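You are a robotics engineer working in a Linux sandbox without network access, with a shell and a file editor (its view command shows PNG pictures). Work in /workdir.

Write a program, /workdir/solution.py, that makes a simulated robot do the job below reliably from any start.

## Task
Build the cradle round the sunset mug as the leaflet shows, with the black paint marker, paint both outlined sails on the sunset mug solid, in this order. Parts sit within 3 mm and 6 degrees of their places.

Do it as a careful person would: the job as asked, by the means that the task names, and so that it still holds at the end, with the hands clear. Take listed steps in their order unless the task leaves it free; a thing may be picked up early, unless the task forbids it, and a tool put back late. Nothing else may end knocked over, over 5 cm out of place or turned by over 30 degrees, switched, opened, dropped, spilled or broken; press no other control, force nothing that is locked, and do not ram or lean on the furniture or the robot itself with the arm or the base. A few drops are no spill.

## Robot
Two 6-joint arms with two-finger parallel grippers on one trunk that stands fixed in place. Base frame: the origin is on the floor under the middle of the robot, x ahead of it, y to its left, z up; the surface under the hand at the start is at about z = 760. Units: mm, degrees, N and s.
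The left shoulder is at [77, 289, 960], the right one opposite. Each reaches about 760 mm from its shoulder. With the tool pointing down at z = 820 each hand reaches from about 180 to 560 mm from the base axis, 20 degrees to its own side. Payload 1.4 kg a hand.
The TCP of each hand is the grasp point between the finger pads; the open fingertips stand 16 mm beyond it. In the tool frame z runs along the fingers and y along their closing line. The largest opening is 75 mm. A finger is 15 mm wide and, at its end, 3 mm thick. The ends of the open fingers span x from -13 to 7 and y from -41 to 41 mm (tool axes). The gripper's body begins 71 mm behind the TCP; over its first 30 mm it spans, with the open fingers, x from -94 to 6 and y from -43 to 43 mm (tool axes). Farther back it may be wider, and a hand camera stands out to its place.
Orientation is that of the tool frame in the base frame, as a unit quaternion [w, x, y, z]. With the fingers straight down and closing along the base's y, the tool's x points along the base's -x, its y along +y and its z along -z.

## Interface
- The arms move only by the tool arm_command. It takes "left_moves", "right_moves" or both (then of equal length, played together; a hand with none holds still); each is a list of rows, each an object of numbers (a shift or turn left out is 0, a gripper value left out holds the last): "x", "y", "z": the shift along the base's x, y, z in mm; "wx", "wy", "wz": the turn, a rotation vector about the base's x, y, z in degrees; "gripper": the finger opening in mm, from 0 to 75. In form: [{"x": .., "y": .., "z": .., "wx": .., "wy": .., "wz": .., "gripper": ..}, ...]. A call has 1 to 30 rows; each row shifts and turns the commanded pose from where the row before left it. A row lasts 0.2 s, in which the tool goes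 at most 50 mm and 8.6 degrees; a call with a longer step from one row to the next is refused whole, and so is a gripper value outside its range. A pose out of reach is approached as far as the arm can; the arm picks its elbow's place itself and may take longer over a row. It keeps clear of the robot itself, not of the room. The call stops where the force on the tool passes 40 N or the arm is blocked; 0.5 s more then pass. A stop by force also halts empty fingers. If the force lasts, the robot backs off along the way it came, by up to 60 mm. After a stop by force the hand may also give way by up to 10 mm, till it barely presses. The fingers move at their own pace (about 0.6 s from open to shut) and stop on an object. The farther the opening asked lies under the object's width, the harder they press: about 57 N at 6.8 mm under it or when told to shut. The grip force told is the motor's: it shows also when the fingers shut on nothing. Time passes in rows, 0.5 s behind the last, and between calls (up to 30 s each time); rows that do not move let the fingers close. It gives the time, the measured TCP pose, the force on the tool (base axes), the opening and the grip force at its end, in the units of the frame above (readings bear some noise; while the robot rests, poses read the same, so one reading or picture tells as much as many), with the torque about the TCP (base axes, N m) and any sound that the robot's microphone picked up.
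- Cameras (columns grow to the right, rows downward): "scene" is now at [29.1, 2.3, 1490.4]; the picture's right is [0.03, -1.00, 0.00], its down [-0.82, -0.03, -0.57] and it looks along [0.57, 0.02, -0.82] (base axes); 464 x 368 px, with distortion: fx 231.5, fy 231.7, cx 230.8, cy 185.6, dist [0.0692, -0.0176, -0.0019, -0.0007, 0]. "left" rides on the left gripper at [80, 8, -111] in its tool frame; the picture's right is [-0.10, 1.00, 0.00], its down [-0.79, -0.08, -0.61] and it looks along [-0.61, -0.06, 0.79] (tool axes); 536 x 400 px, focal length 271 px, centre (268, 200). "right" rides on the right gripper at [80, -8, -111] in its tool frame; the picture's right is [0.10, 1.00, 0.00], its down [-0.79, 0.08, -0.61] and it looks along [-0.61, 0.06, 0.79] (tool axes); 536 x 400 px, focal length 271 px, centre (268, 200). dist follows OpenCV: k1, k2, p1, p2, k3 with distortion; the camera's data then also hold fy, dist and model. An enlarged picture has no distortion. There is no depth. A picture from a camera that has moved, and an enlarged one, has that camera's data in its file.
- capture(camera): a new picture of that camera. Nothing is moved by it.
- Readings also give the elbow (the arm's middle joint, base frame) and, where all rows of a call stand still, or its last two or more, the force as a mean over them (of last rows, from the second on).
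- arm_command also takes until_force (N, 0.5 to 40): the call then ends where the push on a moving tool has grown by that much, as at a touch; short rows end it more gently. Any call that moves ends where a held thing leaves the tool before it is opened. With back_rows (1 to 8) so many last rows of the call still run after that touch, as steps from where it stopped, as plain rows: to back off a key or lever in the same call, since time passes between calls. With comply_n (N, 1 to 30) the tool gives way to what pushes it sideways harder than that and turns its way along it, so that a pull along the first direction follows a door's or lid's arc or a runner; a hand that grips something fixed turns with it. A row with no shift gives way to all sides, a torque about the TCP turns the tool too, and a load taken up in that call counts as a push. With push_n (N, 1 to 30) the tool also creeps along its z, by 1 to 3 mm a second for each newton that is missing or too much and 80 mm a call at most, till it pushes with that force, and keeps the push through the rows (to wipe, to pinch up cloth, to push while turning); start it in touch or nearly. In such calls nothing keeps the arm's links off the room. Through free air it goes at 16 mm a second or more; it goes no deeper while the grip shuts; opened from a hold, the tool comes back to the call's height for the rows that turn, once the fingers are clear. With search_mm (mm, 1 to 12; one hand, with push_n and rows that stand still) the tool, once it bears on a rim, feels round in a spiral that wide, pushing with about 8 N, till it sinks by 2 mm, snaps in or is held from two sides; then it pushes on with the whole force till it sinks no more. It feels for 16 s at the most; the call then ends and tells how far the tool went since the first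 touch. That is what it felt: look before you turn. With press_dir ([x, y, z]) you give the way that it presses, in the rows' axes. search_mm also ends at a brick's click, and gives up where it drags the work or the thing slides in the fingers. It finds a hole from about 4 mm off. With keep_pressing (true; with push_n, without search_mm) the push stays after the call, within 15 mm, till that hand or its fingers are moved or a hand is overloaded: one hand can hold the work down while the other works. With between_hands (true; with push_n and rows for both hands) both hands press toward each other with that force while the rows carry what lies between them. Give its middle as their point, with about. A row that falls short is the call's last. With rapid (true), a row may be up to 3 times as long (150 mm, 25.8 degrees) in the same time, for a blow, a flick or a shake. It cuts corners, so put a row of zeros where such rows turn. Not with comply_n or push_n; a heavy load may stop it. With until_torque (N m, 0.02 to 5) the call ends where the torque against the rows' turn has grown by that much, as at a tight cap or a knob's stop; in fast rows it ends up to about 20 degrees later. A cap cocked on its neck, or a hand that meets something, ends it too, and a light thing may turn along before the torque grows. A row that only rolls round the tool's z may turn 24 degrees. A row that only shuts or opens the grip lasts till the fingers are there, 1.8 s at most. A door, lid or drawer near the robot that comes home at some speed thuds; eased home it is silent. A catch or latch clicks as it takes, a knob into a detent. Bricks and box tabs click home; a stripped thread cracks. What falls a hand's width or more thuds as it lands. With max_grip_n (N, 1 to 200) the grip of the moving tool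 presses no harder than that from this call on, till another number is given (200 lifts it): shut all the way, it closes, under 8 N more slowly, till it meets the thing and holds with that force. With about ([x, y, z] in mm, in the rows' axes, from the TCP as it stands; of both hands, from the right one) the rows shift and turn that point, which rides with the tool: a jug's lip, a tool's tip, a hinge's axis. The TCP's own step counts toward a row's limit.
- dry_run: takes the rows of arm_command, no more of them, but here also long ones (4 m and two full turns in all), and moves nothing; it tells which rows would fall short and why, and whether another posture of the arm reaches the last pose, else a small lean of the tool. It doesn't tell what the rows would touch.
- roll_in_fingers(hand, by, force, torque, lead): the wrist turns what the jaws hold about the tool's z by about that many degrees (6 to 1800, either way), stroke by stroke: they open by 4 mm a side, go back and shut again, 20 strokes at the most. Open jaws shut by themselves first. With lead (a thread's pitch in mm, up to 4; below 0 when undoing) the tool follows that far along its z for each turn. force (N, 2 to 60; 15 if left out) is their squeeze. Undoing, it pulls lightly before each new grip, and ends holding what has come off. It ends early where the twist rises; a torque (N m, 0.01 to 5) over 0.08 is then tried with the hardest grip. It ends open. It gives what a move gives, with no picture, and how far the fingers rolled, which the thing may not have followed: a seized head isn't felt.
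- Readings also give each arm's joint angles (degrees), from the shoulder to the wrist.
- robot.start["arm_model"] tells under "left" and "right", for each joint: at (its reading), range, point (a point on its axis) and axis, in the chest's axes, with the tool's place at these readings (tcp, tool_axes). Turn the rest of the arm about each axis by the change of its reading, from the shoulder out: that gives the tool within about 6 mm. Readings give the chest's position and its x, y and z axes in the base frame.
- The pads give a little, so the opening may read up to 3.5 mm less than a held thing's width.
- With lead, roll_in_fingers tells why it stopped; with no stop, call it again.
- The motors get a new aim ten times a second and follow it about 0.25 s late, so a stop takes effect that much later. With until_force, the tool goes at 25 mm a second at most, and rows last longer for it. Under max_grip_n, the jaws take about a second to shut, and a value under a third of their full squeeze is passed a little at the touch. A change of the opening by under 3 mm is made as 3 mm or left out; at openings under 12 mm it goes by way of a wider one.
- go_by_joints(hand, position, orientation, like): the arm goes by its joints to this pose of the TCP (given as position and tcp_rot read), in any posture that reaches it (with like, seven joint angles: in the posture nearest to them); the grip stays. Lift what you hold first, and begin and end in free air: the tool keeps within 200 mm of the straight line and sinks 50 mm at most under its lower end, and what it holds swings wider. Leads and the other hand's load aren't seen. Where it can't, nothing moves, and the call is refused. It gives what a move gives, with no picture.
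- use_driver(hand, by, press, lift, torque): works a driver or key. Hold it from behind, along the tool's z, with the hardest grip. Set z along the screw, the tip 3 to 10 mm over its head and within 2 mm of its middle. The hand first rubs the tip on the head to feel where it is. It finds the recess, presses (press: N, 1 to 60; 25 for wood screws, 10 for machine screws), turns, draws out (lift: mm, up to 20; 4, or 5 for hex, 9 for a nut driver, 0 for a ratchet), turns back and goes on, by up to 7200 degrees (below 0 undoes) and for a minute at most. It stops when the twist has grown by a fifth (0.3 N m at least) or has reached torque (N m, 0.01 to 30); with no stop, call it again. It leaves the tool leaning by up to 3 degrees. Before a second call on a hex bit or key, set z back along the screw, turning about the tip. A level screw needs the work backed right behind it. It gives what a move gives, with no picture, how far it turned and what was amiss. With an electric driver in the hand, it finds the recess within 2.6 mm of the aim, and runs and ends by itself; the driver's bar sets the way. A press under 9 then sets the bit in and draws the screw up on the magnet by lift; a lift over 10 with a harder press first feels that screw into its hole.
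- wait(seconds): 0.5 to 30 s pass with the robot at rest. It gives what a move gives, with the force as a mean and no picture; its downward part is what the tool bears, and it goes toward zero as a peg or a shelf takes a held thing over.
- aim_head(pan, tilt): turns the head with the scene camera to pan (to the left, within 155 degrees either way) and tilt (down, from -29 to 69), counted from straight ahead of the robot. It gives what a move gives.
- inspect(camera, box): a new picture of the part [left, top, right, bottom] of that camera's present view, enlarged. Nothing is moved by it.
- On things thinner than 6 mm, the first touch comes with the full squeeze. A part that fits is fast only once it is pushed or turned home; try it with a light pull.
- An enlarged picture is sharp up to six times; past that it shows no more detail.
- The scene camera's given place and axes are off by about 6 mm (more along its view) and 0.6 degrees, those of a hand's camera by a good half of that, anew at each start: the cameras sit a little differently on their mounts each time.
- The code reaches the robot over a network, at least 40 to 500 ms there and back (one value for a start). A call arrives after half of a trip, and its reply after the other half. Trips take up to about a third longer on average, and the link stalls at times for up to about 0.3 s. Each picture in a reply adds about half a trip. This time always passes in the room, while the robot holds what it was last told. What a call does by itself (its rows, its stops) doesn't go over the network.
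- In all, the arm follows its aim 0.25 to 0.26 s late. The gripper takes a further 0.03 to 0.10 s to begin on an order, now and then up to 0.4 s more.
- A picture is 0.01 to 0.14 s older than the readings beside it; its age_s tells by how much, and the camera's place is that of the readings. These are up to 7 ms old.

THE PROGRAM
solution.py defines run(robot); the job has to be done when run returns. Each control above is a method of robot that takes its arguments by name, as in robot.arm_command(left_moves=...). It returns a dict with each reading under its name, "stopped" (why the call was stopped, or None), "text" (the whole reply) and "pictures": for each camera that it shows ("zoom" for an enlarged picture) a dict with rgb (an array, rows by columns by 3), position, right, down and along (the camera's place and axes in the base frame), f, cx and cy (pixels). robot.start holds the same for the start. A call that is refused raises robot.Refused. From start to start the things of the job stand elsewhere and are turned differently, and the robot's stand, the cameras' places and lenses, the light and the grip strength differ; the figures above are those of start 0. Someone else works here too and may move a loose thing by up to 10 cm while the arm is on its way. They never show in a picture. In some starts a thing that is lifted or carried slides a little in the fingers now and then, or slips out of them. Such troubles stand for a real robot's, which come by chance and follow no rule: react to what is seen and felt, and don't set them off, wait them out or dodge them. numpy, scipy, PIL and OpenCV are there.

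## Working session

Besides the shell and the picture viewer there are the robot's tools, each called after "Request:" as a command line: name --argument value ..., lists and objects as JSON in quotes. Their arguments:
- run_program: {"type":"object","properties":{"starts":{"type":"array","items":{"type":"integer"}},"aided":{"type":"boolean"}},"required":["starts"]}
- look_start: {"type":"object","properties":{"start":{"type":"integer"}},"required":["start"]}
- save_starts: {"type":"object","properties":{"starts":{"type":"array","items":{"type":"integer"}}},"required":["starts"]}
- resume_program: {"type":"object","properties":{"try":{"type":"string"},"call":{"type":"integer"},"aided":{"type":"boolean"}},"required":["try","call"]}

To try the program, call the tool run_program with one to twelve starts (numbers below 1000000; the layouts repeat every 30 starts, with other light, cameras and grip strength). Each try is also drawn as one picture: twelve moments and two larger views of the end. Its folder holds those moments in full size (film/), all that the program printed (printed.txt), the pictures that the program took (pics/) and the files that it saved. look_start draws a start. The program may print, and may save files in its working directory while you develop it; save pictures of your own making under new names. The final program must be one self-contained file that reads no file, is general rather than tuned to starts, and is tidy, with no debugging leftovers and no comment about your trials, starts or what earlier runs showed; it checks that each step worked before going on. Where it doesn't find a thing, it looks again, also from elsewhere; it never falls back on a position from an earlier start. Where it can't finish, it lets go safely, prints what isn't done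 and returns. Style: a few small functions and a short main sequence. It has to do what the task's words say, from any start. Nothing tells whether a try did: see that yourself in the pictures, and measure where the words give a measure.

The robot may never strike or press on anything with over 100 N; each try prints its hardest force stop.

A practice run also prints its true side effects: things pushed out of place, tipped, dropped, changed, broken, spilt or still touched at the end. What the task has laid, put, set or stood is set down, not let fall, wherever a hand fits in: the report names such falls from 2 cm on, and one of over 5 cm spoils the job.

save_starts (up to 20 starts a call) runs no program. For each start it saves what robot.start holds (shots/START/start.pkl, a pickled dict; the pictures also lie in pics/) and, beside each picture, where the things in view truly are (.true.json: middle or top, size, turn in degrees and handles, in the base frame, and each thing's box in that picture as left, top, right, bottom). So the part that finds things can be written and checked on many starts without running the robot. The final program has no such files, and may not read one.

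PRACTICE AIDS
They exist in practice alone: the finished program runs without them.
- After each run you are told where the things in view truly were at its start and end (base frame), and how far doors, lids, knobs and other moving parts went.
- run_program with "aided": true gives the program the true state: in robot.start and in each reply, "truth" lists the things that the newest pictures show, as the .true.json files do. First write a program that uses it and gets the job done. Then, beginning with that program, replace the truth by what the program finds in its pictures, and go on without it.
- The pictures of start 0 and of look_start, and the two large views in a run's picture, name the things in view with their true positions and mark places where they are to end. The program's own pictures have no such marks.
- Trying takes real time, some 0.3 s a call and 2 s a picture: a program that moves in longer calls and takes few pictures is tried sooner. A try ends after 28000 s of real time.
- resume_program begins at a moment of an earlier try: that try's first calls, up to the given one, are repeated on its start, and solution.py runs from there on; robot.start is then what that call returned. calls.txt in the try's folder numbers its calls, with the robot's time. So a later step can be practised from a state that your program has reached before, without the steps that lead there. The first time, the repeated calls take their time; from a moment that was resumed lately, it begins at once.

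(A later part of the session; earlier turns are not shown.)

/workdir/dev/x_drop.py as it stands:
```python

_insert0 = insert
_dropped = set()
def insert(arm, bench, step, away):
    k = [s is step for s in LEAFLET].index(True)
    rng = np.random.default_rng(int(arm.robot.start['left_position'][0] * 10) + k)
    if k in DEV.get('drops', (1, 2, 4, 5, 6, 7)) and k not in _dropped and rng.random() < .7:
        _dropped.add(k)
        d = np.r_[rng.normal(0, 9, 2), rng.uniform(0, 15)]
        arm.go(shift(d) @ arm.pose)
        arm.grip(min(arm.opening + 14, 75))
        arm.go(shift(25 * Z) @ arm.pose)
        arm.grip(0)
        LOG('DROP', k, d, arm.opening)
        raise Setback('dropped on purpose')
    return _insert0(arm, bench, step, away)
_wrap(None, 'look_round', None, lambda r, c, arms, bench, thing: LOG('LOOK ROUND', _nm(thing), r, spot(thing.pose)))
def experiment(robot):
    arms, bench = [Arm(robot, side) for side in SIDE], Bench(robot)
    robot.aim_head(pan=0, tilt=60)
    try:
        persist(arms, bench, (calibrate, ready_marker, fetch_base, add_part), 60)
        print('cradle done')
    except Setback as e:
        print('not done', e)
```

Request:
run_program --starts '[221,250,263,277,284,296]'

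```text
start 221: the program ran to its end; ended at 1992 s after 797 calls; force stops 0; side effects: none; picture: runs/057_start221/film.png
truly, at the start (base frame, mm): vee block middle [421.0, 133.0, 792.0], turned -86.0 degrees; vee block middle [473.0, 136.0, 792.0], turned -86.0 degrees; stop peg middle [452.0, 57.0, 802.0], turned -86.0 degrees; stop peg middle [454.0, 13.0, 802.0], turned -86.0 degrees; stop peg middle [457.0, -31.0, 802.0], turned -86.0 degrees; hand rest middle [442.0, 211.0, 803.0], turned -86.0 degrees; cork pad middle [403.0, 340.0, 771.0], turned 163.0 degrees; sunset mug middle [590.0, -115.0, 792.0], turned -83.0 degrees; black paint marker middle [450.0, -216.0, 766.0], turned 157.0 degrees; small ware board middle [448.0, 117.0, 770.0], turned -86.0 degrees; hair dryer middle [553.0, 455.0, 789.0], turned -152.0 degrees; hair dryer switch middle [598.0, 446.0, 805.0], slid to -0.0 (shut 0.0, open 16.0)
truly, at the end (base frame, mm): vee block middle [407.0, -290.0, 795.0], turned 179.0 degrees; vee block middle [405.0, -350.0, 795.0], turned 179.0 degrees; stop peg middle [407.0, -264.0, 805.0], turned 76.0 degrees; stop peg middle [348.0, -350.0, 805.0], turned -122.0 degrees; hand rest middle [547.0, -334.0, 772.0], turned 0.0 degrees; cork pad middle [403.0, 340.0, 771.0], turned 163.0 degrees; sunset mug middle [385.0, -320.0, 844.0], turned -1.0 degrees; black paint marker middle [328.0, -531.0, 766.0], turned -30.0 degrees; cradle base middle [413.0, -321.0, 771.0], turned -2.0 degrees; small ware board middle [448.0, 117.0, 770.0], turned -86.0 degrees; stirring stick middle [782.0, -170.0, 761.0], turned -84.0 degrees; cap of the grey marker middle [670.0, -457.0, 770.0], turned -50.0 degrees; grey paint marker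 middle [711.0, -422.0, 770.0], turned -50.0 degrees; cap of the black marker middle [547.0, -521.0, 766.0], turned -51.0 degrees; flat paint brush middle [812.0, -196.0, 764.0], turned -92.0 degrees; marker tray middle [715.0, -436.0, 767.0], turned -140.0 degrees
truly, parts that move: hair dryer switch slides from 0 (shut) to 16 (open) mm: -0 at the start, -0 to -0 on the way, -0 at the end; wheel head turns from 0 (shut) to 360 (open) degrees: -0 at the start, -0 to -0 on the way, -0 at the end; nib of the black marker slides from 0 (shut) to 3 (open) mm: -0 at the start, -0 to -0 on the way, -0 at the end
Trying again: the fingers missed the vee block
Trying again: dropped on purpose
Trying again: dropped on purpose
Trying again: dropped on purpose
Trying again: dropped on purpose
Trying again: no way to take hold of the hand rest
Trying again: no way to take hold of the hand rest
Trying again: no way to take hold of the hand rest
Trying again: no way to take hold of the hand rest
Trying again: no way to take hold of the hand rest
Trying again: no way to take hold of the hand rest
Trying again: no way to take hold of the hand rest
Trying again: no way to take hold of the hand rest
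Trying again: no way to take hold of the hand rest
Trying again: no way to take hold of the hand rest
Trying again: no way to take hold of the hand rest
Trying again: no way to take hold of the hand rest
Trying again: no way to take hold of the hand rest
Trying again: no way to take hold of the hand rest
Trying again: no way to take hold of the hand rest
Trying again: no way to take hold of the hand rest
Trying again: no way to take hold of the hand rest
ABORT setbacks ('no way to take hold of the hand rest',)
clock 1991.7 calls 797

start 250: the program ran to its end; ended at 1668 s after 707 calls; force stops 0; side effects: none; picture: runs/057_start250/film.png
truly, at the start (base frame, mm): vee block middle [416.0, 232.0, 792.0], turned -89.0 degrees; vee block middle [468.0, 233.0, 792.0], turned -89.0 degrees; stop peg middle [444.0, 154.0, 802.0], turned -89.0 degrees; stop peg middle [445.0, 110.0, 802.0], turned -89.0 degrees; stop peg middle [446.0, 66.0, 802.0], turned -89.0 degrees; hand rest middle [402.0, 435.0, 793.0], turned -28.0 degrees; cork pad middle [401.0, 332.0, 781.0], turned 164.0 degrees; sunset mug middle [590.0, -15.0, 792.0], turned -83.0 degrees; black paint marker middle [444.0, -94.0, 766.0], turned 160.0 degrees; hair dryer middle [553.0, 555.0, 789.0], turned -152.0 degrees; small ware board middle [443.0, 214.0, 770.0], turned -89.0 degrees; cradle base middle [575.0, -205.0, 771.0], turned -90.0 degrees; hair dryer switch middle [598.0, 546.0, 805.0], slid to -0.0 (shut 0.0, open 16.0)
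truly, at the end (base frame, mm): vee block middle [383.0, -261.0, 795.0], turned -179.0 degrees; vee block middle [385.0, -322.0, 795.0], turned 1.0 degrees; stop peg middle [385.0, -350.0, 805.0], turned 17.0 degrees; stop peg middle [382.0, -236.0, 805.0], turned 153.0 degrees; stop peg middle [328.0, -325.0, 805.0], turned -105.0 degrees; hand rest middle [454.0, -304.0, 806.0], turned -179.0 degrees; cork pad middle [453.0, -303.0, 842.0], turned -179.0 degrees; sunset mug middle [363.0, -293.0, 844.0], turned 1.0 degrees; black paint marker middle [319.0, -521.0, 766.0], turned 150.0 degrees; sponge middle [460.0, -700.0, 776.0]; test tile middle [480.0, -540.0, 763.0], turned -82.0 degrees; cradle base middle [391.0, -292.0, 771.0], turned 1.0 degrees; hair dryer middle [553.0, 555.0, 789.0], turned -152.0 degrees; hair dryer switch middle [598.0, 546.0, 805.0], slid to -0.0 (shut 0.0, open 16.0)
truly, parts that move: hair dryer switch slides from 0 (shut) to 16 (open) mm: -0 at the start, -0 to -0 on the way, -0 at the end; nib of the black marker slides from 0 (shut) to 3 (open) mm: -0 at the start, -0 to -0 on the way, -0 at the end; wheel head turns from 0 (shut) to 360 (open) degrees: -0 at the start, -0 to -0 on the way, -0 at the end
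Trying again: the black paint marker is not seen where it should be
Trying again: dropped on purpose
Trying again: dropped on purpose
cradle done
clock 1665.1 calls 707

start 263: the program ran to its end; ended at 1526 s after 662 calls; force stops 0; side effects: none; picture: runs/057_start263/film.png
truly, at the start (base frame, mm): vee block middle [418.0, 145.0, 792.0], turned -95.0 degrees; vee block middle [470.0, 141.0, 792.0], turned -95.0 degrees; stop peg middle [437.0, 65.0, 802.0], turned -95.0 degrees; stop peg middle [434.0, 21.0, 802.0], turned -95.0 degrees; stop peg middle [430.0, -22.0, 802.0], turned -95.0 degrees; hand rest middle [533.0, 18.0, 772.0], turned 0.0 degrees; cork pad middle [395.0, 305.0, 772.0], turned -45.0 degrees; sunset mug middle [590.0, -115.0, 792.0], turned -83.0 degrees; black paint marker middle [413.0, -160.0, 766.0], turned 155.0 degrees; small ware board middle [443.0, 125.0, 770.0], turned -95.0 degrees; wheel head middle [615.0, 200.0, 816.0], turned to -0.0 degrees (shut 0.0, open 360.0); cradle base middle [575.0, -305.0, 771.0], turned -90.0 degrees; banding wheel middle [615.0, 200.0, 780.0], turned -90.0 degrees
truly, at the end (base frame, mm): vee block middle [402.0, -273.0, 795.0], turned 175.0 degrees; vee block middle [397.0, -333.0, 795.0], turned -5.0 degrees; stop peg middle [393.0, -360.0, 805.0], turned -114.0 degrees; stop peg middle [403.0, -247.0, 805.0], turned 56.0 degrees; stop peg middle [340.0, -329.0, 805.0], turned 40.0 degrees; hand rest middle [467.0, -321.0, 806.0], turned 175.0 degrees; cork pad middle [467.0, -321.0, 842.0], turned -5.0 degrees; sunset mug middle [378.0, -301.0, 844.0], turned -5.0 degrees; black paint marker middle [328.0, -500.0, 766.0], turned -30.0 degrees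; test tile middle [480.0, -640.0, 763.0], turned -82.0 degrees; cap of the black marker middle [498.0, -469.0, 766.0], turned -54.0 degrees; cradle base middle [406.0, -304.0, 771.0], turned -5.0 degrees; hair dryer middle [553.0, 455.0, 789.0], turned -152.0 degrees; sponge middle [460.0, -800.0, 776.0]
truly, parts that move: wheel head turns from 0 (shut) to 360 (open) degrees: -0 at the start, -0 to -0 on the way, -0 at the end; hair dryer switch slides from 0 (shut) to 16 (open) mm: -0 at the start, -0 to -0 on the way, -0 at the end; nib of the black marker slides from 0 (shut) to 3 (open) mm: -0 at the start, -0 to -0 on the way, -0 at the end
Trying again: dropped on purpose
Trying again: dropped on purpose
Trying again: dropped on purpose
cradle done
clock 1523.8 calls 662

start 277: the program ran to its end; ended at 1287 s after 601 calls; force stops 0; side effects: none; picture: runs/057_start277/film.png
truly, at the start (base frame, mm): vee block middle [476.0, 230.0, 792.0], turned -87.0 degrees; vee block middle [528.0, 233.0, 792.0], turned -87.0 degrees; stop peg middle [506.0, 154.0, 802.0], turned -87.0 degrees; stop peg middle [508.0, 110.0, 802.0], turned -87.0 degrees; stop peg middle [511.0, 66.0, 802.0], turned -87.0 degrees; hand rest middle [426.0, 386.0, 799.0], turned -92.0 degrees; cork pad middle [509.0, 418.0, 773.0], turned -95.0 degrees; sunset mug middle [640.0, -15.0, 792.0], turned -83.0 degrees; black paint marker middle [477.0, -72.0, 766.0], turned 152.0 degrees; small ware board middle [503.0, 214.0, 770.0], turned -87.0 degrees; wheel head middle [665.0, 300.0, 816.0], turned to -0.0 degrees (shut 0.0, open 360.0); banding wheel middle [665.0, 300.0, 780.0], turned -90.0 degrees; cradle base middle [625.0, -205.0, 771.0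], turned -90.0 degrees
truly, at the end (base frame, mm): vee block middle [386.0, -233.0, 795.0], turned -176.0 degrees; vee block middle [389.0, -292.0, 795.0], turned -176.0 degrees; stop peg middle [506.0, 154.0, 802.0], turned -87.0 degrees; stop peg middle [333.0, -298.0, 805.0], turned 100.0 degrees; hand rest middle [425.0, 386.0, 799.0], turned -91.0 degrees; cork pad middle [509.0, 418.0, 773.0], turned -95.0 degrees; sunset mug middle [529.0, -18.0, 792.0], turned -112.0 degrees; black paint marker middle [324.0, -515.0, 766.0], turned -30.0 degrees; small ware board middle [503.0, 214.0, 770.0], turned -87.0 degrees; cradle base middle [395.0, -263.0, 771.0], turned 4.0 degrees; wheel head middle [665.0, 300.0, 816.0], turned to -0.0 degrees (shut 0.0, open 360.0); banding wheel middle [665.0, 300.0, 780.0], turned -90.0 degrees; brush water jar middle [805.0, 165.0, 808.0], turned -90.0 degrees; test tile middle [530.0, -540.0, 763.0], turned -82.0 degrees; sponge middle [510.0, -700.0, 776.0]; stirring stick middle [832.0, -70.0, 761.0], turned -84.0 degrees
truly, parts that move: wheel head turns from 0 (shut) to 360 (open) degrees: -0 at the start, -0 to -0 on the way, -0 at the end; nib of the black marker slides from 0 (shut) to 3 (open) mm: -0 at the start, -0 to -0 on the way, -0 at the end; hair dryer switch slides from 0 (shut) to 16 (open) mm: -0 at the start, -0 to -0 on the way, -0 at the end
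Trying again: dropped on purpose
Trying again: dropped on purpose
Trying again: the left arm stopped in row 18 (left hand): the held thing left the tool; the commanded pose is now the measured one
Trying again: the fingers missed the sunset mug
Trying again: no way to take hold of the sunset mug
Trying again: no way to take hold of the sunset mug
Trying again: no way to take hold of the sunset mug
Trying again: no way to take hold of the sunset mug
Trying again: no way to take hold of the sunset mug
Trying again: no way to take hold of the sunset mug
Trying again: no way to take hold of the sunset mug
Trying again: no way to take hold of the sunset mug
Trying again: no way to take hold of the sunset mug
Trying again: no way to take hold of the sunset mug
Trying again: no way to take hold of the sunset mug
Trying again: no way to take hold of the sunset mug
Trying again: no way to take hold of the sunset mug
Trying again: no way to take hold of the sunset mug
Trying again: no way to take hold of the sunset mug
Trying again: no way to take hold of the sunset mug
Trying again: no way to take hold of the sunset mug
ABORT setbacks ('no way to take hold of the sunset mug',)
clock 1286.5 calls 601

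start 284: the program ran to its end; ended at 2126 s after 914 calls; force stops 0; side effects: none; picture: runs/057_start284/film.png
truly, at the start (base frame, mm): vee block middle [410.0, 229.0, 792.0], turned -89.0 degrees; vee block middle [462.0, 230.0, 792.0], turned -89.0 degrees; stop peg middle [437.0, 151.0, 802.0], turned -89.0 degrees; stop peg middle [438.0, 107.0, 802.0], turned -89.0 degrees; stop peg middle [439.0, 63.0, 802.0], turned -89.0 degrees; hand rest middle [435.0, 306.0, 803.0], turned -89.0 degrees; cork pad middle [378.0, 407.0, 771.0], turned 108.0 degrees; sunset mug middle [590.0, -15.0, 792.0], turned -83.0 degrees; black paint marker middle [481.0, -124.0, 766.0], turned 146.0 degrees; small ware board middle [436.0, 211.0, 770.0], turned -89.0 degrees; wheel head middle [615.0, 300.0, 816.0], turned to -0.0 degrees (shut 0.0, open 360.0); banding wheel middle [615.0, 300.0, 780.0], turned -90.0 degrees; cradle base middle [575.0, -205.0, 771.0], turned -90.0 degrees
truly, at the end (base frame, mm): vee block middle [384.0, -261.0, 795.0], turned 178.0 degrees; vee block middle [381.0, -322.0, 795.0], turned -3.0 degrees; stop peg middle [386.0, -235.0, 805.0], turned -104.0 degrees; stop peg middle [325.0, -321.0, 805.0], turned -144.0 degrees; stop peg middle [247.0, -321.0, 767.0], turned -92.0 degrees; hand rest middle [435.0, 306.0, 803.0], turned -89.0 degrees; cork pad middle [378.0, 407.0, 771.0], turned 108.0 degrees; sunset mug middle [361.0, -291.0, 844.0], turned -3.0 degrees; black paint marker middle [324.0, -518.0, 766.0], turned 119.0 degrees; cradle base middle [390.0, -293.0, 771.0], turned -3.0 degrees; nib of the black marker middle [381.0, -487.0, 766.0], slid to -0.0 (shut 0.0, open 3.0); cap of the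 black marker middle [518.0, -441.0, 766.0], turned -62.0 degrees; test tile middle [480.0, -540.0, 763.0], turned -82.0 degrees; sponge middle [460.0, -700.0, 776.0]
truly, parts that move: wheel head turns from 0 (shut) to 360 (open) degrees: -0 at the start, -0 to -0 on the way, -0 at the end; hair dryer switch slides from 0 (shut) to 16 (open) mm: -0 at the start, -0 to -0 on the way, -0 at the end; nib of the black marker slides from 0 (shut) to 3 (open) mm: -0 at the start, -0 to -0 on the way, -0 at the end
Trying again: the fingers missed the black paint marker
Trying again: dropped on purpose
Trying again: dropped on purpose
Trying again: no way to take hold of the stop peg
Trying again: no way to take hold of the stop peg
Trying again: no way to take hold of the stop peg
Trying again: no way to take hold of the stop peg
Trying again: no way to take hold of the stop peg
Trying again: no way to take hold of the stop peg
Trying again: no way to take hold of the stop peg
Trying again: no way to take hold of the stop peg
Trying again: no way to take hold of the stop peg
Trying again: no way to take hold of the stop peg
Trying again: no way to take hold of the stop peg
Trying again: no way to take hold of the stop peg
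Trying again: no way to take hold of the stop peg
Trying again: no way to take hold of the stop peg
Trying again: no way to take hold of the stop peg
Trying again: no way to take hold of the stop peg
Trying again: no way to take hold of the stop peg
Trying again: no way to take hold of the stop peg
Trying again: no way to take hold of the stop peg
ABORT setbacks ('no way to take hold of the stop peg',)
clock 2125.9 calls 914

start 296: the program ran to its end; ended at 1320 s after 599 calls; force stops 0; side effects: none; picture: runs/057_start296/film.png
truly, at the start (base frame, mm): vee block middle [409.0, 89.0, 792.0], turned -93.0 degrees; vee block middle [461.0, 86.0, 792.0], turned -93.0 degrees; stop peg middle [430.0, 9.0, 802.0], turned -93.0 degrees; stop peg middle [428.0, -34.0, 802.0], turned -93.0 degrees; stop peg middle [425.0, -78.0, 802.0], turned -93.0 degrees; hand rest middle [439.0, 164.0, 803.0], turned -93.0 degrees; cork pad middle [487.0, 250.0, 778.0], turned -153.0 degrees; sunset mug middle [590.0, -165.0, 792.0], turned -83.0 degrees; black paint marker middle [451.0, -253.0, 766.0], turned 149.0 degrees; hair dryer middle [553.0, 405.0, 789.0], turned -152.0 degrees; hair dryer switch middle [598.0, 396.0, 805.0], slid to -0.0 (shut 0.0, open 16.0); small ware board middle [434.0, 69.0, 770.0], turned -93.0 degrees; cradle base middle [575.0, -355.0, 771.0], turned -90.0 degrees
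truly, at the end (base frame, mm): vee block middle [384.0, -277.0, 795.0], turned 180.0 degrees; vee block middle [384.0, -337.0, 795.0], turned 180.0 degrees; stop peg middle [383.0, -365.0, 805.0], turned 125.0 degrees; stop peg middle [384.0, -251.0, 805.0], turned 37.0 degrees; stop peg middle [327.0, -339.0, 805.0], turned -27.0 degrees; hand rest middle [454.0, -321.0, 806.0], turned 0.0 degrees; cork pad middle [453.0, -321.0, 842.0], turned 179.0 degrees; sunset mug middle [363.0, -307.0, 844.0], turned 0.0 degrees; black paint marker middle [323.0, -516.0, 766.0], turned -28.0 degrees; cap of the black marker middle [507.0, -568.0, 766.0], turned -59.0 degrees; test tile middle [480.0, -690.0, 763.0], turned -82.0 degrees; cradle base middle [391.0, -308.0, 771.0], turned -1.0 degrees; hair dryer middle [553.0, 405.0, 789.0], turned -152.0 degrees; sponge middle [460.0, -850.0, 776.0]
truly, parts that move: hair dryer switch slides from 0 (shut) to 16 (open) mm: -0 at the start, -0 to -0 on the way, -0 at the end; wheel head turns from 0 (shut) to 360 (open) degrees: -0 at the start, -0 to -0 on the way, -0 at the end; nib of the black marker slides from 0 (shut) to 3 (open) mm: -0 at the start, -0 to -0 on the way, -0 at the end
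Trying again: dropped on purpose
Trying again: dropped on purpose
Trying again: dropped on purpose
cradle done
clock 1318.6 calls 599
```

```bash
cd /workdir; cp -r src src_057; for s in 221 277 284; do echo == $s; grep -v "refit\|insert\|miss \[" runs/057_start$s/log.txt | grep -n -m1 -B14 -A3 "no way" | cut -c1-220; done; cat src/s6_plan.py
```

```text
== 221
100-531 1265s sits [-0.9 -0.1 0.5 -0.7 0.7 -0.4]
101-531 1265s SEATED peg
102-539 1273s survey lost: [] base [412.2 -306. 88.4]
103-541 1287s examined rest [-0. -0. 0.2 11.2 -179.3 0.5] off [-3.6 11.6 7.4] zero [0.2 0. 0.4 -1.1 0.8 -0.8]
104-541 1287s PICK rest left cost 8.28 w 50 gc 0.03 final False [443.3 225.4 803.2] tilt 0.49 at [0. 0. 26.] q [-18. 38. 90. 53. -1. 70.] put [310. 0. 793.]
105-546 1308s grasped 49.40 [-0.5 0.3 0. 0.1 0.1 0.1]
106-564 1339s survey lost: [] base [412.2 -306.1 88.5]
107-566 1352s examined rest [-0.1 0.3 0.5 0.2 -0.2 0.7] off [-6.2 6. 2.4] zero [-0.1 0.3 -0.8 -0.6 0.8 1.5]
108-566 1352s PICK rest right cost 5.13 w 50 gc 1.18 final True [308.9 -1.7 793.5] tilt 0.28 at [0. 0. 34.] q [45. 39. 89. 53. -1. 42.] put [474.8 -319.7 806. ]
109-572 1376s grasped 49.40 [-0.6 -0.6 -0.1 0.1 0. -0.2]
110-579 1394s DROP 6 [4.2 1.4 7.2] 0.00
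111-579 1394s SETBACK dropped on purpose
112-590 1406s survey lost: [] base [412.2 -306. 88.4]
113-593 1424s examined rest [-0.7 0.4 0.9 0.4 -0.4 0.4] off [-13.9 20.8 -0.6] zero [0.2 0. 0.4 -1.1 0.8 -0.8]
114:593 1424s SETBACK no way to take hold of the hand rest
115-602 1442s survey lost: [] base [412.2 -306.1 88.5]
116-605 1458s examined rest [-0. -0. -0. -0.1 0. 0.6] off [-14. 20.9 -0.6] zero [0.2 0. 0.4 -1.1 0.8 -0.8]
117-605 1458s SETBACK no way to take hold of the hand rest
== 277
74-378 824s SEATED peg
75-386 830s survey lost: [] base [395.9 -263.6 94.2]
76-388 840s examined mug [-0.1 -0. 0.1 0.8 0.2 -0.5] off [3. 2.1 1.4] zero [0.1 -0.1 -0.1 -0.3 0.2 0.5]
77-388 840s PICK mug left cost 17.08 w 9 gc 8.41 final False [649. -30.6 801. ] tilt 37.63 at [78. 8. -6.] q [-24. 70. 48. 25. 6. -29.] put [330. 0. 800.9]
78-395 856s grasped 8.10 [0.3 0.7 5.7 0.1 -0.6 0.2]
79-398 865s STOPPED stopped in row 18 (left hand): the held thing left the tool; the commanded pose is now the measured one
80-398 865s SETBACK the left arm stopped in row 18 (left hand): the held thing left the tool; the commanded pose is now the measured one
81-409 876s survey lost: [] base [395.9 -263.5 94.2]
82-411 888s examined mug [-0.5 -0.1 0.4 1.8 -0.7 -0.6] off [3.1 -0.2 0.3] zero [0.1 -0.1 -0.1 -0.3 0.2 0.5]
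83-411 888s PICK mug left cost 10.39 w 9 gc 0.83 final False [527.7 -33. 801.4] tilt 21.46 at [76. 9. -4.] q [-28. 66. 49. 44. -3. -3.] put [330. 0. 800.9]
84-418 912s opening 24.60 of 9 error 4.52
85-421 919s SETBACK the fingers missed the sunset mug
86-429 924s survey lost: [] base [395.9 -263.5 94.2]
87-431 937s examined mug [-0.4 -0.2 0.5 1.2 -0.5 -0.6] off [2.7 -0.4 0.5] zero [0.1 -0.1 -0.1 -0.3 0.2 0.5]
88:431 937s SETBACK no way to take hold of the sunset mug
89-439 945s survey lost: [] base [395.9 -263.5 94.2]
90-441 958s examined mug [-0.4 -0.1 0.5 1.1 -0.5 -0.6] off [2.5 -1.1 -0. ] zero [0.1 -0.1 -0.1 -0.3 0.2 0.5]
91-441 958s SETBACK no way to take hold of the sunset mug
== 284
88-464 1028s sits [-0.6 -0.8 1. 0.4 0.8 -0. ]
89-467 1034s sits [0.4 0.4 0.6 0. -0.8 0.2]
90-469 1044s examined peg [-0. -0. 0. -0.4 0.2 -0.8] off [14.4 -3.5 3.4] zero [0.9 0.2 -0. 1.9 -1.3 -0.8]
91-469 1044s PICK peg right cost 13.68 w 14 gc 2.01 final True [351.7 -183.4 767. ] tilt 41.72 at [6. 10. -27.] q [40. 43. 102. 57. -34. 78.] put [384.5 -239.5 805. ]
92-476 1063s grasped 12.20 [-0.6 5.1 3. 0. 0.2 0.4]
93-496 1105s sits [0.1 0.9 0.4 0.3 0.5 0.4]
94-496 1105s SEATED peg
95-504 1114s survey lost: [] base [389.5 -296.5 88. ]
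96-508 1124s sits [-0.8 -1.1 0.9 0.6 0.7 -0.1]
97-516 1145s push 1.15 -1.33 [-1.3 0.3 -1.7 0.3 0.2 -0.1]
98-519 1147s push 1.31 -0.58 [-1.6 1.1 -1.5 0.3 0.1 -0.2]
99-522 1150s push 1.46 -0.30 [-1.3 1.4 -1.5 0.3 0. -0. ]
100-528 1167s sits [-0.9 0.2 0.6 0.5 0.6 -0.3]
101-534 1191s examined peg [-0. 0.1 0.1 -0.1 0.3 -0.1] off [-11.1 -6.1 -4.3] zero [-0. -0. -0.1 0.2 0.6 1.1]
102:534 1191s SETBACK no way to take hold of the stop peg
103-544 1206s survey lost: [] base [389.5 -296.5 88. ]
104-548 1217s sits [-0.9 0.2 0.9 0.5 0.5 -0.2]
105-554 1241s examined peg [-0.2 0.2 0.4 -0.2 0.7 -0.7] off [3.9 -5.8 -2.8] zero [-0. -0. -0.1 0.2 0.6 1.1]
# ---------------------------------------------------------------- planning

Plan = namedtuple("Plan", "cost arm thing grip put final")
HOVER, SET_DOWN_COST = 14, 3
MARKER_PLACE, SPARE_PLACES = (330, -510), [(310, 0), (330, 300)]
WORK_REACH = 330
BASE_MARKS = np.vstack([rect(146, 170, 22 * Z), ring(80, 22 * Z, 4)])


def room(poses, points, obstacles, enough=30):
    """For each pose, how far each of its points is from the nearest obstacle."""
    placed = (points @ poses[:, :3, :3].transpose(0, 2, 1) + spot(poses)[:, None]).reshape(-1, 3)
    free = np.full(len(placed), float(enough))
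    low, high = placed.min(0) - enough, placed.max(0) + enough
    for other in obstacles:
        if (other.corners.max(0) > low).all() and (other.corners.min(0) < high).all():
            free = np.minimum(free, other.kind.distance(apply(inv(other.pose), placed), enough))
    return free.reshape(len(poses), -1)


def heights(poses, points):
    return poses[:, 2, :3] @ points.T + poses[:, 2, 3:] - TABLE


def tool_costs(arm, poses, openings, obstacles, thin=1):
    """Strain plus a cost for being cramped; infinite where the hand would hit something."""
    costs, openings = arm.strain(poses).ravel(), np.broadcast_to(openings, poses.shape[:-2]).ravel()
    flat = poses.reshape(-1, 4, 4)
    for opening in np.unique(openings):
        points = np.vstack([hand_points(min(opening, 75)), fingertips(opening - 12)])
        play = np.minimum(.03 * norm(points - (0, 0, 16), axis=1), 6)
        index = np.flatnonzero((costs < 4) & (openings == opening))
        for part in np.array_split(index, 1 + len(index) // 1500):
            free = (heights(flat[part], points) - play + np.where(points[:, 2] > 0, 8, 2)).min(1)
            free[heights(flat[part], fingertips(0)).min(1) < -2.5] = -1
            if (free > 0).any():
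                around = (room(flat[part[free > 0]], points[::thin], obstacles, 20) - play[::thin]).min(1)
                free[free > 0] = np.minimum(free[free > 0] + 3, around)
            costs[part] += np.where(free > 0, 2.5 * np.exp(-free.clip(0) / 3), np.inf)
    return np.where(arm.strain(flat) < 4, costs, np.inf).reshape(poses.shape[:-2])


def grip_costs(arms, kind, tools, obstacles, way_out=35 * Z, thin=1):
    """For each row of tool poses, one for each grip of a kind: their costs with the first arm, then with the next."""
    return np.hstack([tool_costs(arm, tools, kind.grips.width + 12, obstacles, thin) + kind.grips.cost / 2 +
                      arm.strain(shift(way_out) @ tools) / 9 + arm.distrust(tools) for arm in arms])


def blindness(cameras, mark, things):
    """For each pose of a hand's camera, whether it fails to see the mark."""
    q = np.einsum("nij,ni->nj", cameras[:, :3, :3], mark - spot(cameras))
    blind = (abs(q[:, :2]) > q[:, 2:] * (.95, .7)).any(1)
    for thing in things:
        blind |= thing.kind.hides(apply(inv(thing.pose), mark), apply(inv(thing.pose), spot(cameras)), 0)
    return blind


def seat_costs(arms, bench, thing, step):
    """The cost of seating a thing with each hold, and the pose it would then get. Only the last arm seats."""
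    kind, base = thing.kind, bench.the(BASE)
    places = bench.the(step.host).pose @ step.place @ kind.twins
    tools = places[:, None] @ kind.grips.hold
    costs = grip_costs(arms[-1:], kind, tools, bench.obstacles(thing), base.pose[:3, :3] @ step.away + (step.depth + HOVER + 10) * Z)
    possible, others = np.isfinite(costs), bench.but(thing, base)
    cameras = tools[possible] @ arms[-1].camera
    costs[possible] += blindness(cameras, spot(places[0]), others)
    for mark in apply(base.pose, BASE_MARKS):
        costs[possible] += .25 * blindness(cameras, mark, others + [Thing(kind, places[0])])
    costs = np.pad(costs, ((0, 0), (costs.shape[1], 0)), constant_values=np.inf)
    return 2 * costs.min(0), places[costs.argmin(0)]


def free_spot(bench, thing, liked):
    """A clear place on the table near the liked one."""
    spots = np.array([shift(x, y, TABLE + 5) for x in range(270, 520, 20) for y in range(-540, 460, 20)])
    free = room(spots, np.zeros((1, 3)), bench.obstacles(thing), 70 + thing.kind.radius)[:, 0]
    return spot(spots[np.argmax(free - .3 * norm(spot(spots)[:, :2] - liked, axis=1))]) - 5 * Z


def resting_poses(bench, thing):
    """Poses in which a thing can be set down; the flat pad also tilted as it is."""
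    kind = thing.kind
    places = [free_spot(bench, thing, liked) for liked in ([MARKER_PLACE] if kind is MARKER else SPARE_PLACES)]
    rests = kind.rests + [moved_to(thing.pose, 0)] * (kind is PAD and not kind.steady(thing.pose))
    return np.array([shift(place - apply(rest, kind.corners)[:, 2].min() * Z) @ yaw @ rest
                     for place, rest, yaw in product(places, rests, yaws(120 if kind is PEG else 30))])


def plan_move(arms, bench, thing, final_costs, places, first=None, change_cost=0, by_table=True, direct=True):
    """The first pick and put of the cheapest way to get a thing into a hold with a finite final cost."""
    kind, grips, obstacles = thing.kind, thing.kind.grips, bench.obstacles(thing)
    picks = grip_costs(arms, kind, (thing.pose @ kind.twins)[:, None] @ grips.pick, obstacles)
    picks += np.repeat([0 if arm is first else change_cost for arm in arms], len(grips.pick))
    onward, final = final_costs, np.full(len(final_costs), direct)
    if by_table and not (direct and (picks + final_costs).min() < SET_DOWN_COST + final_costs.min() + 1):
        rests = resting_poses(bench, thing)[:, None] @ kind.twins
        puts, repicks = (np.array([grip_costs(arms, kind, poses[:, None] @ tools, obstacles, thin=4) for poses in rests])
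                         for tools in (grips.hold, grips.pick))
        for _ in range(4):
            by_rest = puts.min(1) + SET_DOWN_COST + (repicks.min(1) + onward).min(1, keepdims=True)
            onward = np.minimum(final_costs, by_rest.min(0))
        final &= final_costs <= onward
        onward, rest = np.where(final, final_costs, by_rest.min(0)), by_rest.argmin(0)
        places = np.where(final[:, None, None], places, rests[rest, puts.argmin(1)[rest, range(len(rest))]])
    twin, hold = np.unravel_index((picks + onward).argmin(), picks.shape)
    hand, k = divmod(hold, len(grips.pick))
    grip = Grip(kind.twins[twin] @ grips.pick[k], kind.twins[twin] @ grips.hold[k], grips.width[k], grips.cost[k])
    return Plan(picks[twin, hold] + onward[hold], arms[hand], thing, grip, places[hold] @ inv(kind.twins[twin]), final[hold])


def raised(arm, joints, height):
    """Joint angles that put the tool higher: straight up where the arm can, else by its shoulder."""
    higher = shift(height * Z) @ arm.pose_at(joints)
    if np.isfinite(arm.strain(higher)):
        return arm.joints(higher)
    return joints - (0, np.degrees(height / norm(spot(higher) - arm.shoulder)), 0, 0, 0, 0)


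def spare_room(arm, route, points, obstacles):
    """By how much a route keeps more than a safe distance; near its ends it need not beat them."""
    poses = np.array([arm.pose_at(q) for a, b in zip(route, route[1:]) for q in np.linspace(a, b, arm.steps(a, b, 14))])
    free = np.minimum(room(poses, points, obstacles, 20), heights(poses, points)).min(1)
    wanted = [free[end] - 1 + .12 * norm(spot(poses) - spot(poses[end]), axis=1) - 2 for end in (0, -1)]
    return (free - np.minimum(14, np.minimum(*wanted))).min()


def travel(arm, bench, goal, least_room=-6, **gripper):
    """Goes to a pose on the lowest route that is clear of everything."""
    start, end = arm.joints(arm.pose), arm.joints(goal)
    points = hand_points(max(arm.opening, gripper.get("gripper", 0)))
    if arm.held:
        points = np.vstack([points, apply(arm.held.pose, arm.held.kind.points)])
    best = (least_room, None)
    for up, down in sorted(product((0, 25, 55, 90, 130, 170), repeat=2), key=lambda lifts: sum(lifts) + max(lifts)):
        route = [start] + [raised(arm, q, lift) for q, lift in ((start, up), (end, down)) if lift] + [end]
        best = max(best, (spare_room(arm, route, points, bench.obstacles()), route), key=lambda b: b[0])
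        if best[0] > 0:
            break
    if best[1] is None:
        raise Setback(f"no clear way for the {arm.side} hand")
    arm.follow(*(Leg(q, 18 if arm.held else 28) for q in best[1][1:]), **gripper)
    arm.learn(end)


def work_place(arm, bearing):
    """A pose of the base in which the arm reaches all seats: the mug will lie across its reach."""
    return shift(*arm.shoulder[:2], TABLE) @ turn("z", bearing) @ shift(WORK_REACH * X) @ turn("z", 90)


def drag_route(arm, bench, tool, turning):
    """Poses through which the base turns into a clear work place, or the end of one stroke toward it."""
    base, obstacles = bench.the(BASE), bench.obstacles(bench.the(BASE))
    points = np.vstack([BASE.points, apply(tool, hand_points(10)[::4])])
    bearings = np.arange(-20, 21, 2)
    ends = np.array([work_place(arm, b) for b in bearings])
    end = ends[np.argmax(room(ends, points, obstacles, 60).min(1) - abs(bearings))]
    end, best = end if turning else moved_to(base.pose, spot(end) + 30 * X), (0, None)
    for aside in range(-60, 61, 15):
        via = shift(aside * Y) @ between(base.pose, end, 2)[0]
        poses = np.array(between(base.pose, via, 14) + between(via, end, 14))
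        if np.isfinite(arm.strain(poses @ tool)).all():
            free = room(poses, points, obstacles, 45).min(1)
            stroke = poses[abs(norm(spot(poses) - spot(base.pose), axis=1) - 70).argmin()]
            best = max(best, (free.min() + free.mean() / 3 - abs(aside) / 20, [via, end] if turning else [stroke]), key=lambda b: b[0])
    if best[1] is None:
        raise Setback("no clear way for the cradle base")
    return best[1]
```

```bash
cd /workdir && cat dev/t75.py; ls runs/057_start221/v059* runs/057_start277/v04[0-3]* runs/057_start284/v05[0-4]*; cat src/s2_shapes.py
```

```text
import sys,glob
exec(open('load.py').read())
ims=[]
for run,n in specs(sys.argv[2:]):
    im=cv2.imread(sorted(glob.glob(f'/workdir/runs/{run}/v{n:04d}_*'))[0])[...,::-1]
    if im.shape[1]>600: im=im[150:550,300:836]
    ims.append(im)
sheet(ims,int(sys.argv[1]))
runs/057_start221/v0590_map.jpg
runs/057_start221/v0593_exrest.jpg
runs/057_start277/v0409_map.jpg
runs/057_start277/v0411_exmug.jpg
runs/057_start277/v0414_mug.jpg
runs/057_start277/v0429_map.jpg
runs/057_start277/v0431_exmug.jpg
runs/057_start277/v0439_map.jpg
runs/057_start284/v0504_map.jpg
runs/057_start284/v0507_base.jpg
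runs/057_start284/v0508_mug.jpg
runs/057_start284/v0515_base.jpg
runs/057_start284/v0516_mug.jpg
runs/057_start284/v0518_base.jpg
runs/057_start284/v0519_mug.jpg
runs/057_start284/v0521_base.jpg
runs/057_start284/v0522_mug.jpg
runs/057_start284/v0527_base.jpg
runs/057_start284/v0528_mug.jpg
runs/057_start284/v0534_expeg.jpg
runs/057_start284/v0544_map.jpg
runs/057_start284/v0547_base.jpg
runs/057_start284/v0548_mug.jpg
# ---------------------------------------------------------------- shapes

Solid = namedtuple("Solid", "corners planes paint")
Grip = namedtuple("Grip", "pick hold width cost")  # the tool in a thing's frame, before and after lifting it
HANDLE = [50 * X + r * turn("y", np.clip(105 - 15 * k, -95, 95))[:3, 0] for k, r in
          enumerate((30.8, 31.5, 33.1, 33.5, 33, 31.8, 30.3, 29.1, 29, 29.8, 31.4, 33.3, 34.5, 34.2, 33.6))]


def ring(r, at, n=24):
    a = np.arange(n) * 2 * np.pi / n
    return np.c_[r * np.cos(a), r * np.sin(a), 0 * a] + at


def rect(w, h, at, r=0):
    corners = np.array([(1, 1, 0), (-1, 1, 0), (-1, -1, 0), (1, -1, 0)]) * (w / 2 - r, h / 2 - r, 0) + at
    return np.vstack([np.roll(ring(r, c, 12), -3 * k, 0)[:4] for k, c in enumerate(corners)]) if r else corners


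def block(w, h, z0, z1, x=0, y=0):
    return [rect(w, h, (x, y, z)) for z in (z0, z1)]


def cushion(w, h, z0, z1, r):
    arc = [(r - r * np.cos(a), r * np.sin(a) + .05) for a in np.radians([0, 30, 60, 90])]
    levels = [(z0 + d, k) for d, k in arc] + [(z1 - d, k) for d, k in arc[::-1]]
    return [rect(w - 2 * (r - k), h - 2 * (r - k), (0, 0, z), k) for z, k in levels]


def lathe(profile, n=24):
    return [ring(r, (0, 0, z), n) for r, z in profile]


def solids_of(loft, paint):
    """A loft (a stack of outlines) as convex pieces; paint is one for all, or one for each piece."""
    hulls = [ConvexHull(np.vstack(pair)) for pair in zip(loft, loft[1:])]
    if isinstance(paint, str):
        whole = ConvexHull(np.vstack(loft))
        hulls = [whole] if whole.volume < 1.001 * sum(h.volume for h in hulls) else hulls
        paint = [paint] * len(hulls)
    return [Solid(h.points[h.vertices], np.unique(h.equations.round(4), axis=0), p.split()[0]) for h, p in zip(hulls, paint)]


def edges_of(loft):
    """Rows of: both ends, the normals of the faces to the right and left, and whether the edge is sharp."""
    a = np.array(loft, float)
    b = np.roll(a, -1, 1)
    walls = unit(np.cross(b[1:] - a[:-1], a[1:] - b[:-1]))
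    first, last = (unit(np.cross(a[k], b[k]).sum(0)) + 0 * a[:1] for k in (0, -1))
    faces = np.vstack([-first, walls, last])
    rows = np.vstack([np.dstack(e).reshape(-1, 12) for e in
                      ((a, b, faces[:-1], faces[1:]), (a[:-1], a[1:], walls, np.roll(walls, 1, 1)))])
    return np.c_[rows, (rows[:, 6:9] * rows[:, 9:]).sum(1) < .6]


def border(line, normals, paints):
    """A line on a surface as edges, with the paints to its right."""
    normals = (normals + 0 * line)[1:]
    return np.c_[line[:-1], line[1:], normals, normals, np.ones(len(normals))], paints.split()


def hole(rim, paint):
    return border(np.vstack([rim, rim[0]]), Z, paint)


def along_edges(edges, step):
    """Evenly spaced points on edges, with their directions and their edges' last columns."""
    run = edges[:, 3:6] - edges[:, :3]
    ends = np.cumsum(norm(run, axis=1))
    at = np.arange(step / 2, ends[-1], step)
    i = np.searchsorted(ends, at)
    return np.c_[edges[i, 3:6] - unit(run[i]) * (ends[i] - at)[:, None], unit(run[i]), edges[i, -1]]


class Shape:
    """Painted lofts, and borders that show on their faces."""

    def __init__(self, lofts, borders=()):
        self.lofts, self.borders = lofts, borders
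        self.solids = [s for loft, paint in lofts for s in solids_of(loft, paint)]
        self.paints = sorted({s.paint for s in self.solids})
        groups = [(edges_of(loft), " ".join(np.unique(paint)).split()) for loft, paint in lofts] + list(borders)
        self.edges = np.vstack([np.c_[edges, np.full(len(edges), k)] for k, (edges, _) in enumerate(groups)])
        self.edge_paints = [paints for _, paints in groups]
        self.corners = np.vstack([s.corners for s in self.solids])
        self.low, self.high = self.corners.min(0), self.corners.max(0)
        self.radius = norm(self.corners, axis=1).max()
        self.slop = 2 if "blue" in self.paints else .8

    def carrying(self, other, places):
        """One shape of this and of another at each of these places."""
        return Shape(self.lofts + [(apply(T, loft), paint) for T in places for loft, paint in other.lofts], self.borders)

    def distance(self, points, enough=30):
        """How far the points lie outside, up to enough."""
        out = np.full(len(points), float(enough))
        near = np.flatnonzero(((points > self.low - enough) & (points < self.high + enough)).all(1))
        for part, solid in product(np.array_split(near, 1 + len(near) // 20000), self.solids):
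            out[part] = np.minimum(out[part], (points[part] @ solid.planes[:, :3].T + solid.planes[:, 3]).max(1))
        return out

    def skin(self, step):
        """Points on the edges and faces, about step apart."""
        points = [self.corners, along_edges(self.edges, step / 2)[:, :3]]
        blend = np.array([w for w in product(range(13), repeat=3) if sum(w) == 12]) / 12
        points += [(blend @ s.corners[ConvexHull(s.corners).simplices]).reshape(-1, 3) for s in self.solids]
        points = np.vstack(points)
        return points[np.unique(np.floor(points / step), axis=0, return_index=True)[1]]

    def hides(self, eye, points, margin):
        hidden = np.zeros(len(points), bool)
        for solid in self.solids:
            rate = (points - eye) @ solid.planes[:, :3].T + 1e-9
            at = (margin - solid.planes @ np.r_[eye, 1]) / rate
            hidden |= np.where(rate < 0, at, 0).max(1) < np.where(rate > 0, at, 1).min(1)
        return hidden

    def outline(self, eye, step):
        """Points on the edges that show from eye, each with a face in view to the right of its direction."""
        sight = eye - self.edges[:, :3]
        right, left = ((unit(sight) * self.edges[:, k:k + 3]).sum(1) for k in (6, 9))
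        edges = self.edges.copy()
        edges[left > right, :6] = np.roll(edges[left > right, :6], 3, 1)
        outline = along_edges(edges[(right * left < 0) | (np.maximum(right, left) * edges[:, 12] > .2)], step)
        return outline[~self.hides(eye, outline[:, :3], -.15)]


def pinches(axis, width, points, depths=(5, 9, 12.5), angles=range(0, 360, 10)):
    """Grips that close along axis on these points; the shallower they are, the more they cost."""
    axis = unit(np.array(axis, float))
    ahead = -Z if abs(axis[2]) < .01 else -Y
    tools = [(frame(sign * axis, ahead, p) @ turn("y", a) @ shift(0, 0, -depth), depth)
             for sign, p, depth, a in product((1, -1), points, depths, angles)]
    return [Grip(T, T, width, (depth / 12) ** 4) for T, depth in tools]


class Kind(Shape):
    """A shape with the ways it rests, the turns that leave it unchanged and the ways to hold it."""

    def __init__(self, name, lofts, borders=(), rests=((0, 0),), twins=yaws(360), grips=(), weight=0.):
        super().__init__(lofts, borders)
        self.name, self.twins, self.weight = name, np.array(twins), weight
        self.rests = [turn("xyz", *angles) for angles in rests]
        self.grips = Grip(*(np.array([g[k] for g in grips]) for k in range(4)))
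        self.points = self.skin(6 + self.radius / 10)

    def steady(self, poses):
        """Whether it can stay in these poses without leaning on anything."""
        return (poses[..., 2, :3] @ np.vstack([rest[2, :3] @ self.twins[:, :3, :3] for rest in self.rests]).T).max(-1) > .99


def mug_lofts():
    foot = [(34.7 + 6.3 * np.sin(a), -41.2 - 6.3 * np.cos(a)) for a in np.radians([0, 30, 60, 90])]
    body = lathe(foot + [(41, -5), (41, 30), (41, 45.7), (40.4, 47.1), (39, 47.7)], 48)
    handle = [at + ring(1, 0, 12)[:, :2] @ (3.8 * unit(at - 50 * X), 6.6 * Y) for at in HANDLE]
    return [(body, ["white"] * 3 + ["blue", "sunset", "red", "blue", "blue"]), (handle, "blue")]


def mug_borders():
    """The foot ring, the lip, and the print's lower end, horizon and side."""
    out, around = (np.array([turn("z", a)[:3, 0] for a in np.linspace(end, 360 - end, 40)]) for end in (50, 0))
    return [border(35.8 * around - 47.5 * Z, -Z, "pale"), border(32.2 * around[::-1] - 47.5 * Z, -Z, "pale"),
            border(41 * around[::-1] + 45.7 * Z, around[::-1], "blue"),
            border(39 * out[::-1] - 45.7 * Z, unit(out[::-1] - Z), "blue"), border(41 * out[:22] - 7.8 * Z, out[:22], "blue"),
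            border(41 * out[0] + np.outer((-41, 45.7), Z), out[0], "blue sunset red amber")]


def handle_pinches():
    """Upright fingers get deepest on the sloping handle; it turns into line with them as it is lifted."""
    def rolled(tool, k, roll):
        return shift(HANDLE[k]) @ turn("z", roll) @ shift(-HANDLE[k]) @ tool
    return [Grip(rolled(g.pick, k, roll), rolled(g.hold, k, -3) @ shift(-3 * Z), 9, shallow + 3 * (7 - k) ** 2 + (a / 22) ** 4)
            for k, (roll, shallow), a in product((4, 5, 6, 7), ((0, 20), (13, 2), (21, 0)), range(-49, 50, 7))
            for g in pinches(np.cross(Y, HANDLE[k + 1] - HANDLE[k - 1]), 9, [HANDLE[k]], [10.5], [a])]


def peg_pinches():
    """Grips near the upper end, but none in which the hand's camera sees the peg end on."""
    return [Grip(g.pick @ shift(-aside * X), g.hold @ shift(-aside * X), 14, g.cost + aside / 3) for aside in (0, 2.5)
            for g in pinches(Y, 14, [(0, 0, 23)], (6, 12.5)) if g.hold[1, 1] > 0 and abs(g.hold[2, :3] @ SIGHT) < .95]


def vee_lofts():
    def slab(low, high):
        return [[(x, -8, low(z)), (x, 8, low(z)), (x, 8, high(z)), (x, -8, high(z))] for x, z in ((-33, 22), (0, 0), (33, 22))]
    return [(slab(lambda z: -22, lambda z: z - 2.2), "brown"), (slab(lambda z: z - 2.2, lambda z: z), "amber brown")]


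BASE = Kind("cradle base", [(block(146, 170, 4, 22), "amber")],
            [hole(rim + 22 * Z, "amber") for rim in
             (rect(17.6, 67.6, (-29, 7, 0)), rect(17.6, 67.6, (31, 7, 0)), rect(51.6, 25.6, (-12, -63, 0)),
              ring(7.8, (-56.8, 7, 0)), ring(7.8, (56.8, 7, 0)), ring(7.8, (-31, 64, 0)))],
            grips=pinches(Y, 9.2, [(-12, -80.4, 21)], [12], range(-40, 41, 10)) + pinches(X, 42.4, [(1, 3, 18.5)], [12], (-20, 0, 20)))
SOCKET = shift(-153, 0, 21)  # where the board keeps the cork pad
BOARD = Kind("ware board", [(block(350, 100, 4, 10), "pale"), (block(122, 32, 9, 20, 104), "amber"),
                            (block(32, 60, 9, 17, SOCKET[0, 3]), "amber")])
MUG = Kind("sunset mug", mug_lofts(), mug_borders(), rests=[(90, 0, -26), (-90, 0, 26)], grips=handle_pinches(), weight=3.3)
PEG = Kind("stop peg", [(lathe([(6, -32), (7, -31), (7, 31), (6, 32)]), "red")], rests=[(0, 0), (90, 0)],
           twins=[turn("x", flip) @ T for flip in (0, 180) for T in yaws(15)], grips=peg_pinches())
VEE = Kind("vee block", vee_lofts(), rests=[(0, 0), (90, 0), (0, 90), (180, 0)], twins=yaws(180),
           grips=pinches(X, 66, [(0, 0, 9)]) + pinches(Y, 16, [(0, 0, -6), (21, 0, 4)]))
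REST = Kind("hand rest", [(block(24, 50, -33, 33), "brown")],
            [hole(rect(15.6, 37.6, 33 * Z), "brown"), border(rect(24, 50, 18 * Z)[[0, 1, 2, 3, 0]], (X, Y, -X, -Y, X), "brown")],
            rests=[(0, 0), (90, 0), (0, 90), (180, 0)], twins=yaws(180), weight=.5,
            grips=[g for axis, width in ((X, 24), (Y, 50)) for g in pinches(axis, width, [(0, 0, 21), (0, 0, -15)])])
PAD = Kind("cork pad", [(cushion(26, 54, -3, 11, 2.8), "amber dusky"), (block(12.4, 36, -11, -2), "amber dusky")],
           rests=[(0, 0), (0, 49), (0, 90), (180, 0)], twins=yaws(180),
           grips=pinches(Y, 54, [(0, 0, 5)]) + pinches(X, 26, [(0, 0, 5)]) + pinches(Z, 22, [(0, 0, 0)]))
MARKER = Kind("black paint marker",
              [(lathe([(5.2, -64.5), (6.25, -63.5), (6.25, 31.5)], 16), "black"),
               (lathe([(4.9, 30), (4.9, 43.2), (4.1, 43.5), (4.1, 48.9), (2.7, 49.2), (2.3, 59.7)], 16), "white"),
               (lathe([(1.6, 58.7), (1.55, 61.4), (1.1, 63.8), (.45, 65)], 16), "black")],
              rests=[(0, 90)], twins=yaws(180), grips=pinches(Y, 12, [(0, 0, 8)], [11], range(0, 360, 5)))


class Step:
    """A part's place on its host, how deep it sinks there, the side it comes from, and how far off it may seem."""

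    def __init__(self, kind, host, place, depth, away, play=4.5):
        self.kind, self.host, self.place, self.depth, self.away, self.play = kind, host, place, depth, away, play


LEAFLET = [Step(VEE, BASE, shift(31, 7, 35) @ turn("z", 90), 9, (0, 0, 0)),
           Step(VEE, BASE, shift(-29, 7, 35) @ turn("z", 90), 9, (0, 0, 0)),
           Step(PEG, BASE, shift(-31, 64, 45), 9, (0, 10, 0)),
           Step(MUG, BASE, frame(Z, X, (0, 7, 84)), 0, (0, 0, 25), 9),
           Step(PEG, BASE, shift(56.8, 7, 45), 9, (30, 0, 0)),
           Step(PEG, BASE, shift(-56.8, 7, 45), 9, (-30, 0, 0)),
           Step(REST, BASE, shift(-12, -63, 46) @ turn("z", 90), 9, (0, -15, 0)),
           Step(PAD, REST, shift(0, 0, 36), 8, (0, -15, 0))]
UNDER_MUG, (HANDLE_PEG, MUG_ON_VEES, FIRST_END_PEG) = LEAFLET[:3], LEAFLET[2:5]
BASE_WITH_VEES, BOARD_WITH_PAD = BASE.carrying(VEE, [step.place for step in LEAFLET[:2]]), BOARD.carrying(PAD, [SOCKET])

FINGER = [rect(x1 - x0, thick, ((x0 + x1) / 2, thick / 2, z)) for z, x0, x1, thick in
          ((-71, -94, 8, 22), (-50, -94, 8, 22), (-34, -53, 7.5, 16), (-12, -32, 7, 7.5), (16, -6, 6.5, 2.8))]
PALM = Shape([(block(100, 86, -110, -66, -44), "black")])
WRIST = Shape([(loft, "black") for loft in (block(104, 96, -110, -62, -44), block(60, 60, -240, -110, -44),
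                                            block(90, 30, -135, -119, 30), block(40, 46, -143, -103, 88))])
PLATE = Shape([(block(380, 900, 785, 878), "black")])


def fingers(opening, levels=FINGER):
    right = [level + (0, opening / 2, 0) for level in levels]
    return Shape([(right, "black"), ([level[::-1] * (1, -1, 1) for level in right], "black")])


class Thing:
    """A shape somewhere; seat is the leaflet's step in which it was seen to sit, view the map that shows it."""

    def __init__(self, kind, pose, lost=False):
        self.kind, self.pose, self.lost, self.seat, self.view = kind, pose, lost, None, None

    @property
    def corners(self):
        return apply(self.pose, self.kind.corners)
```

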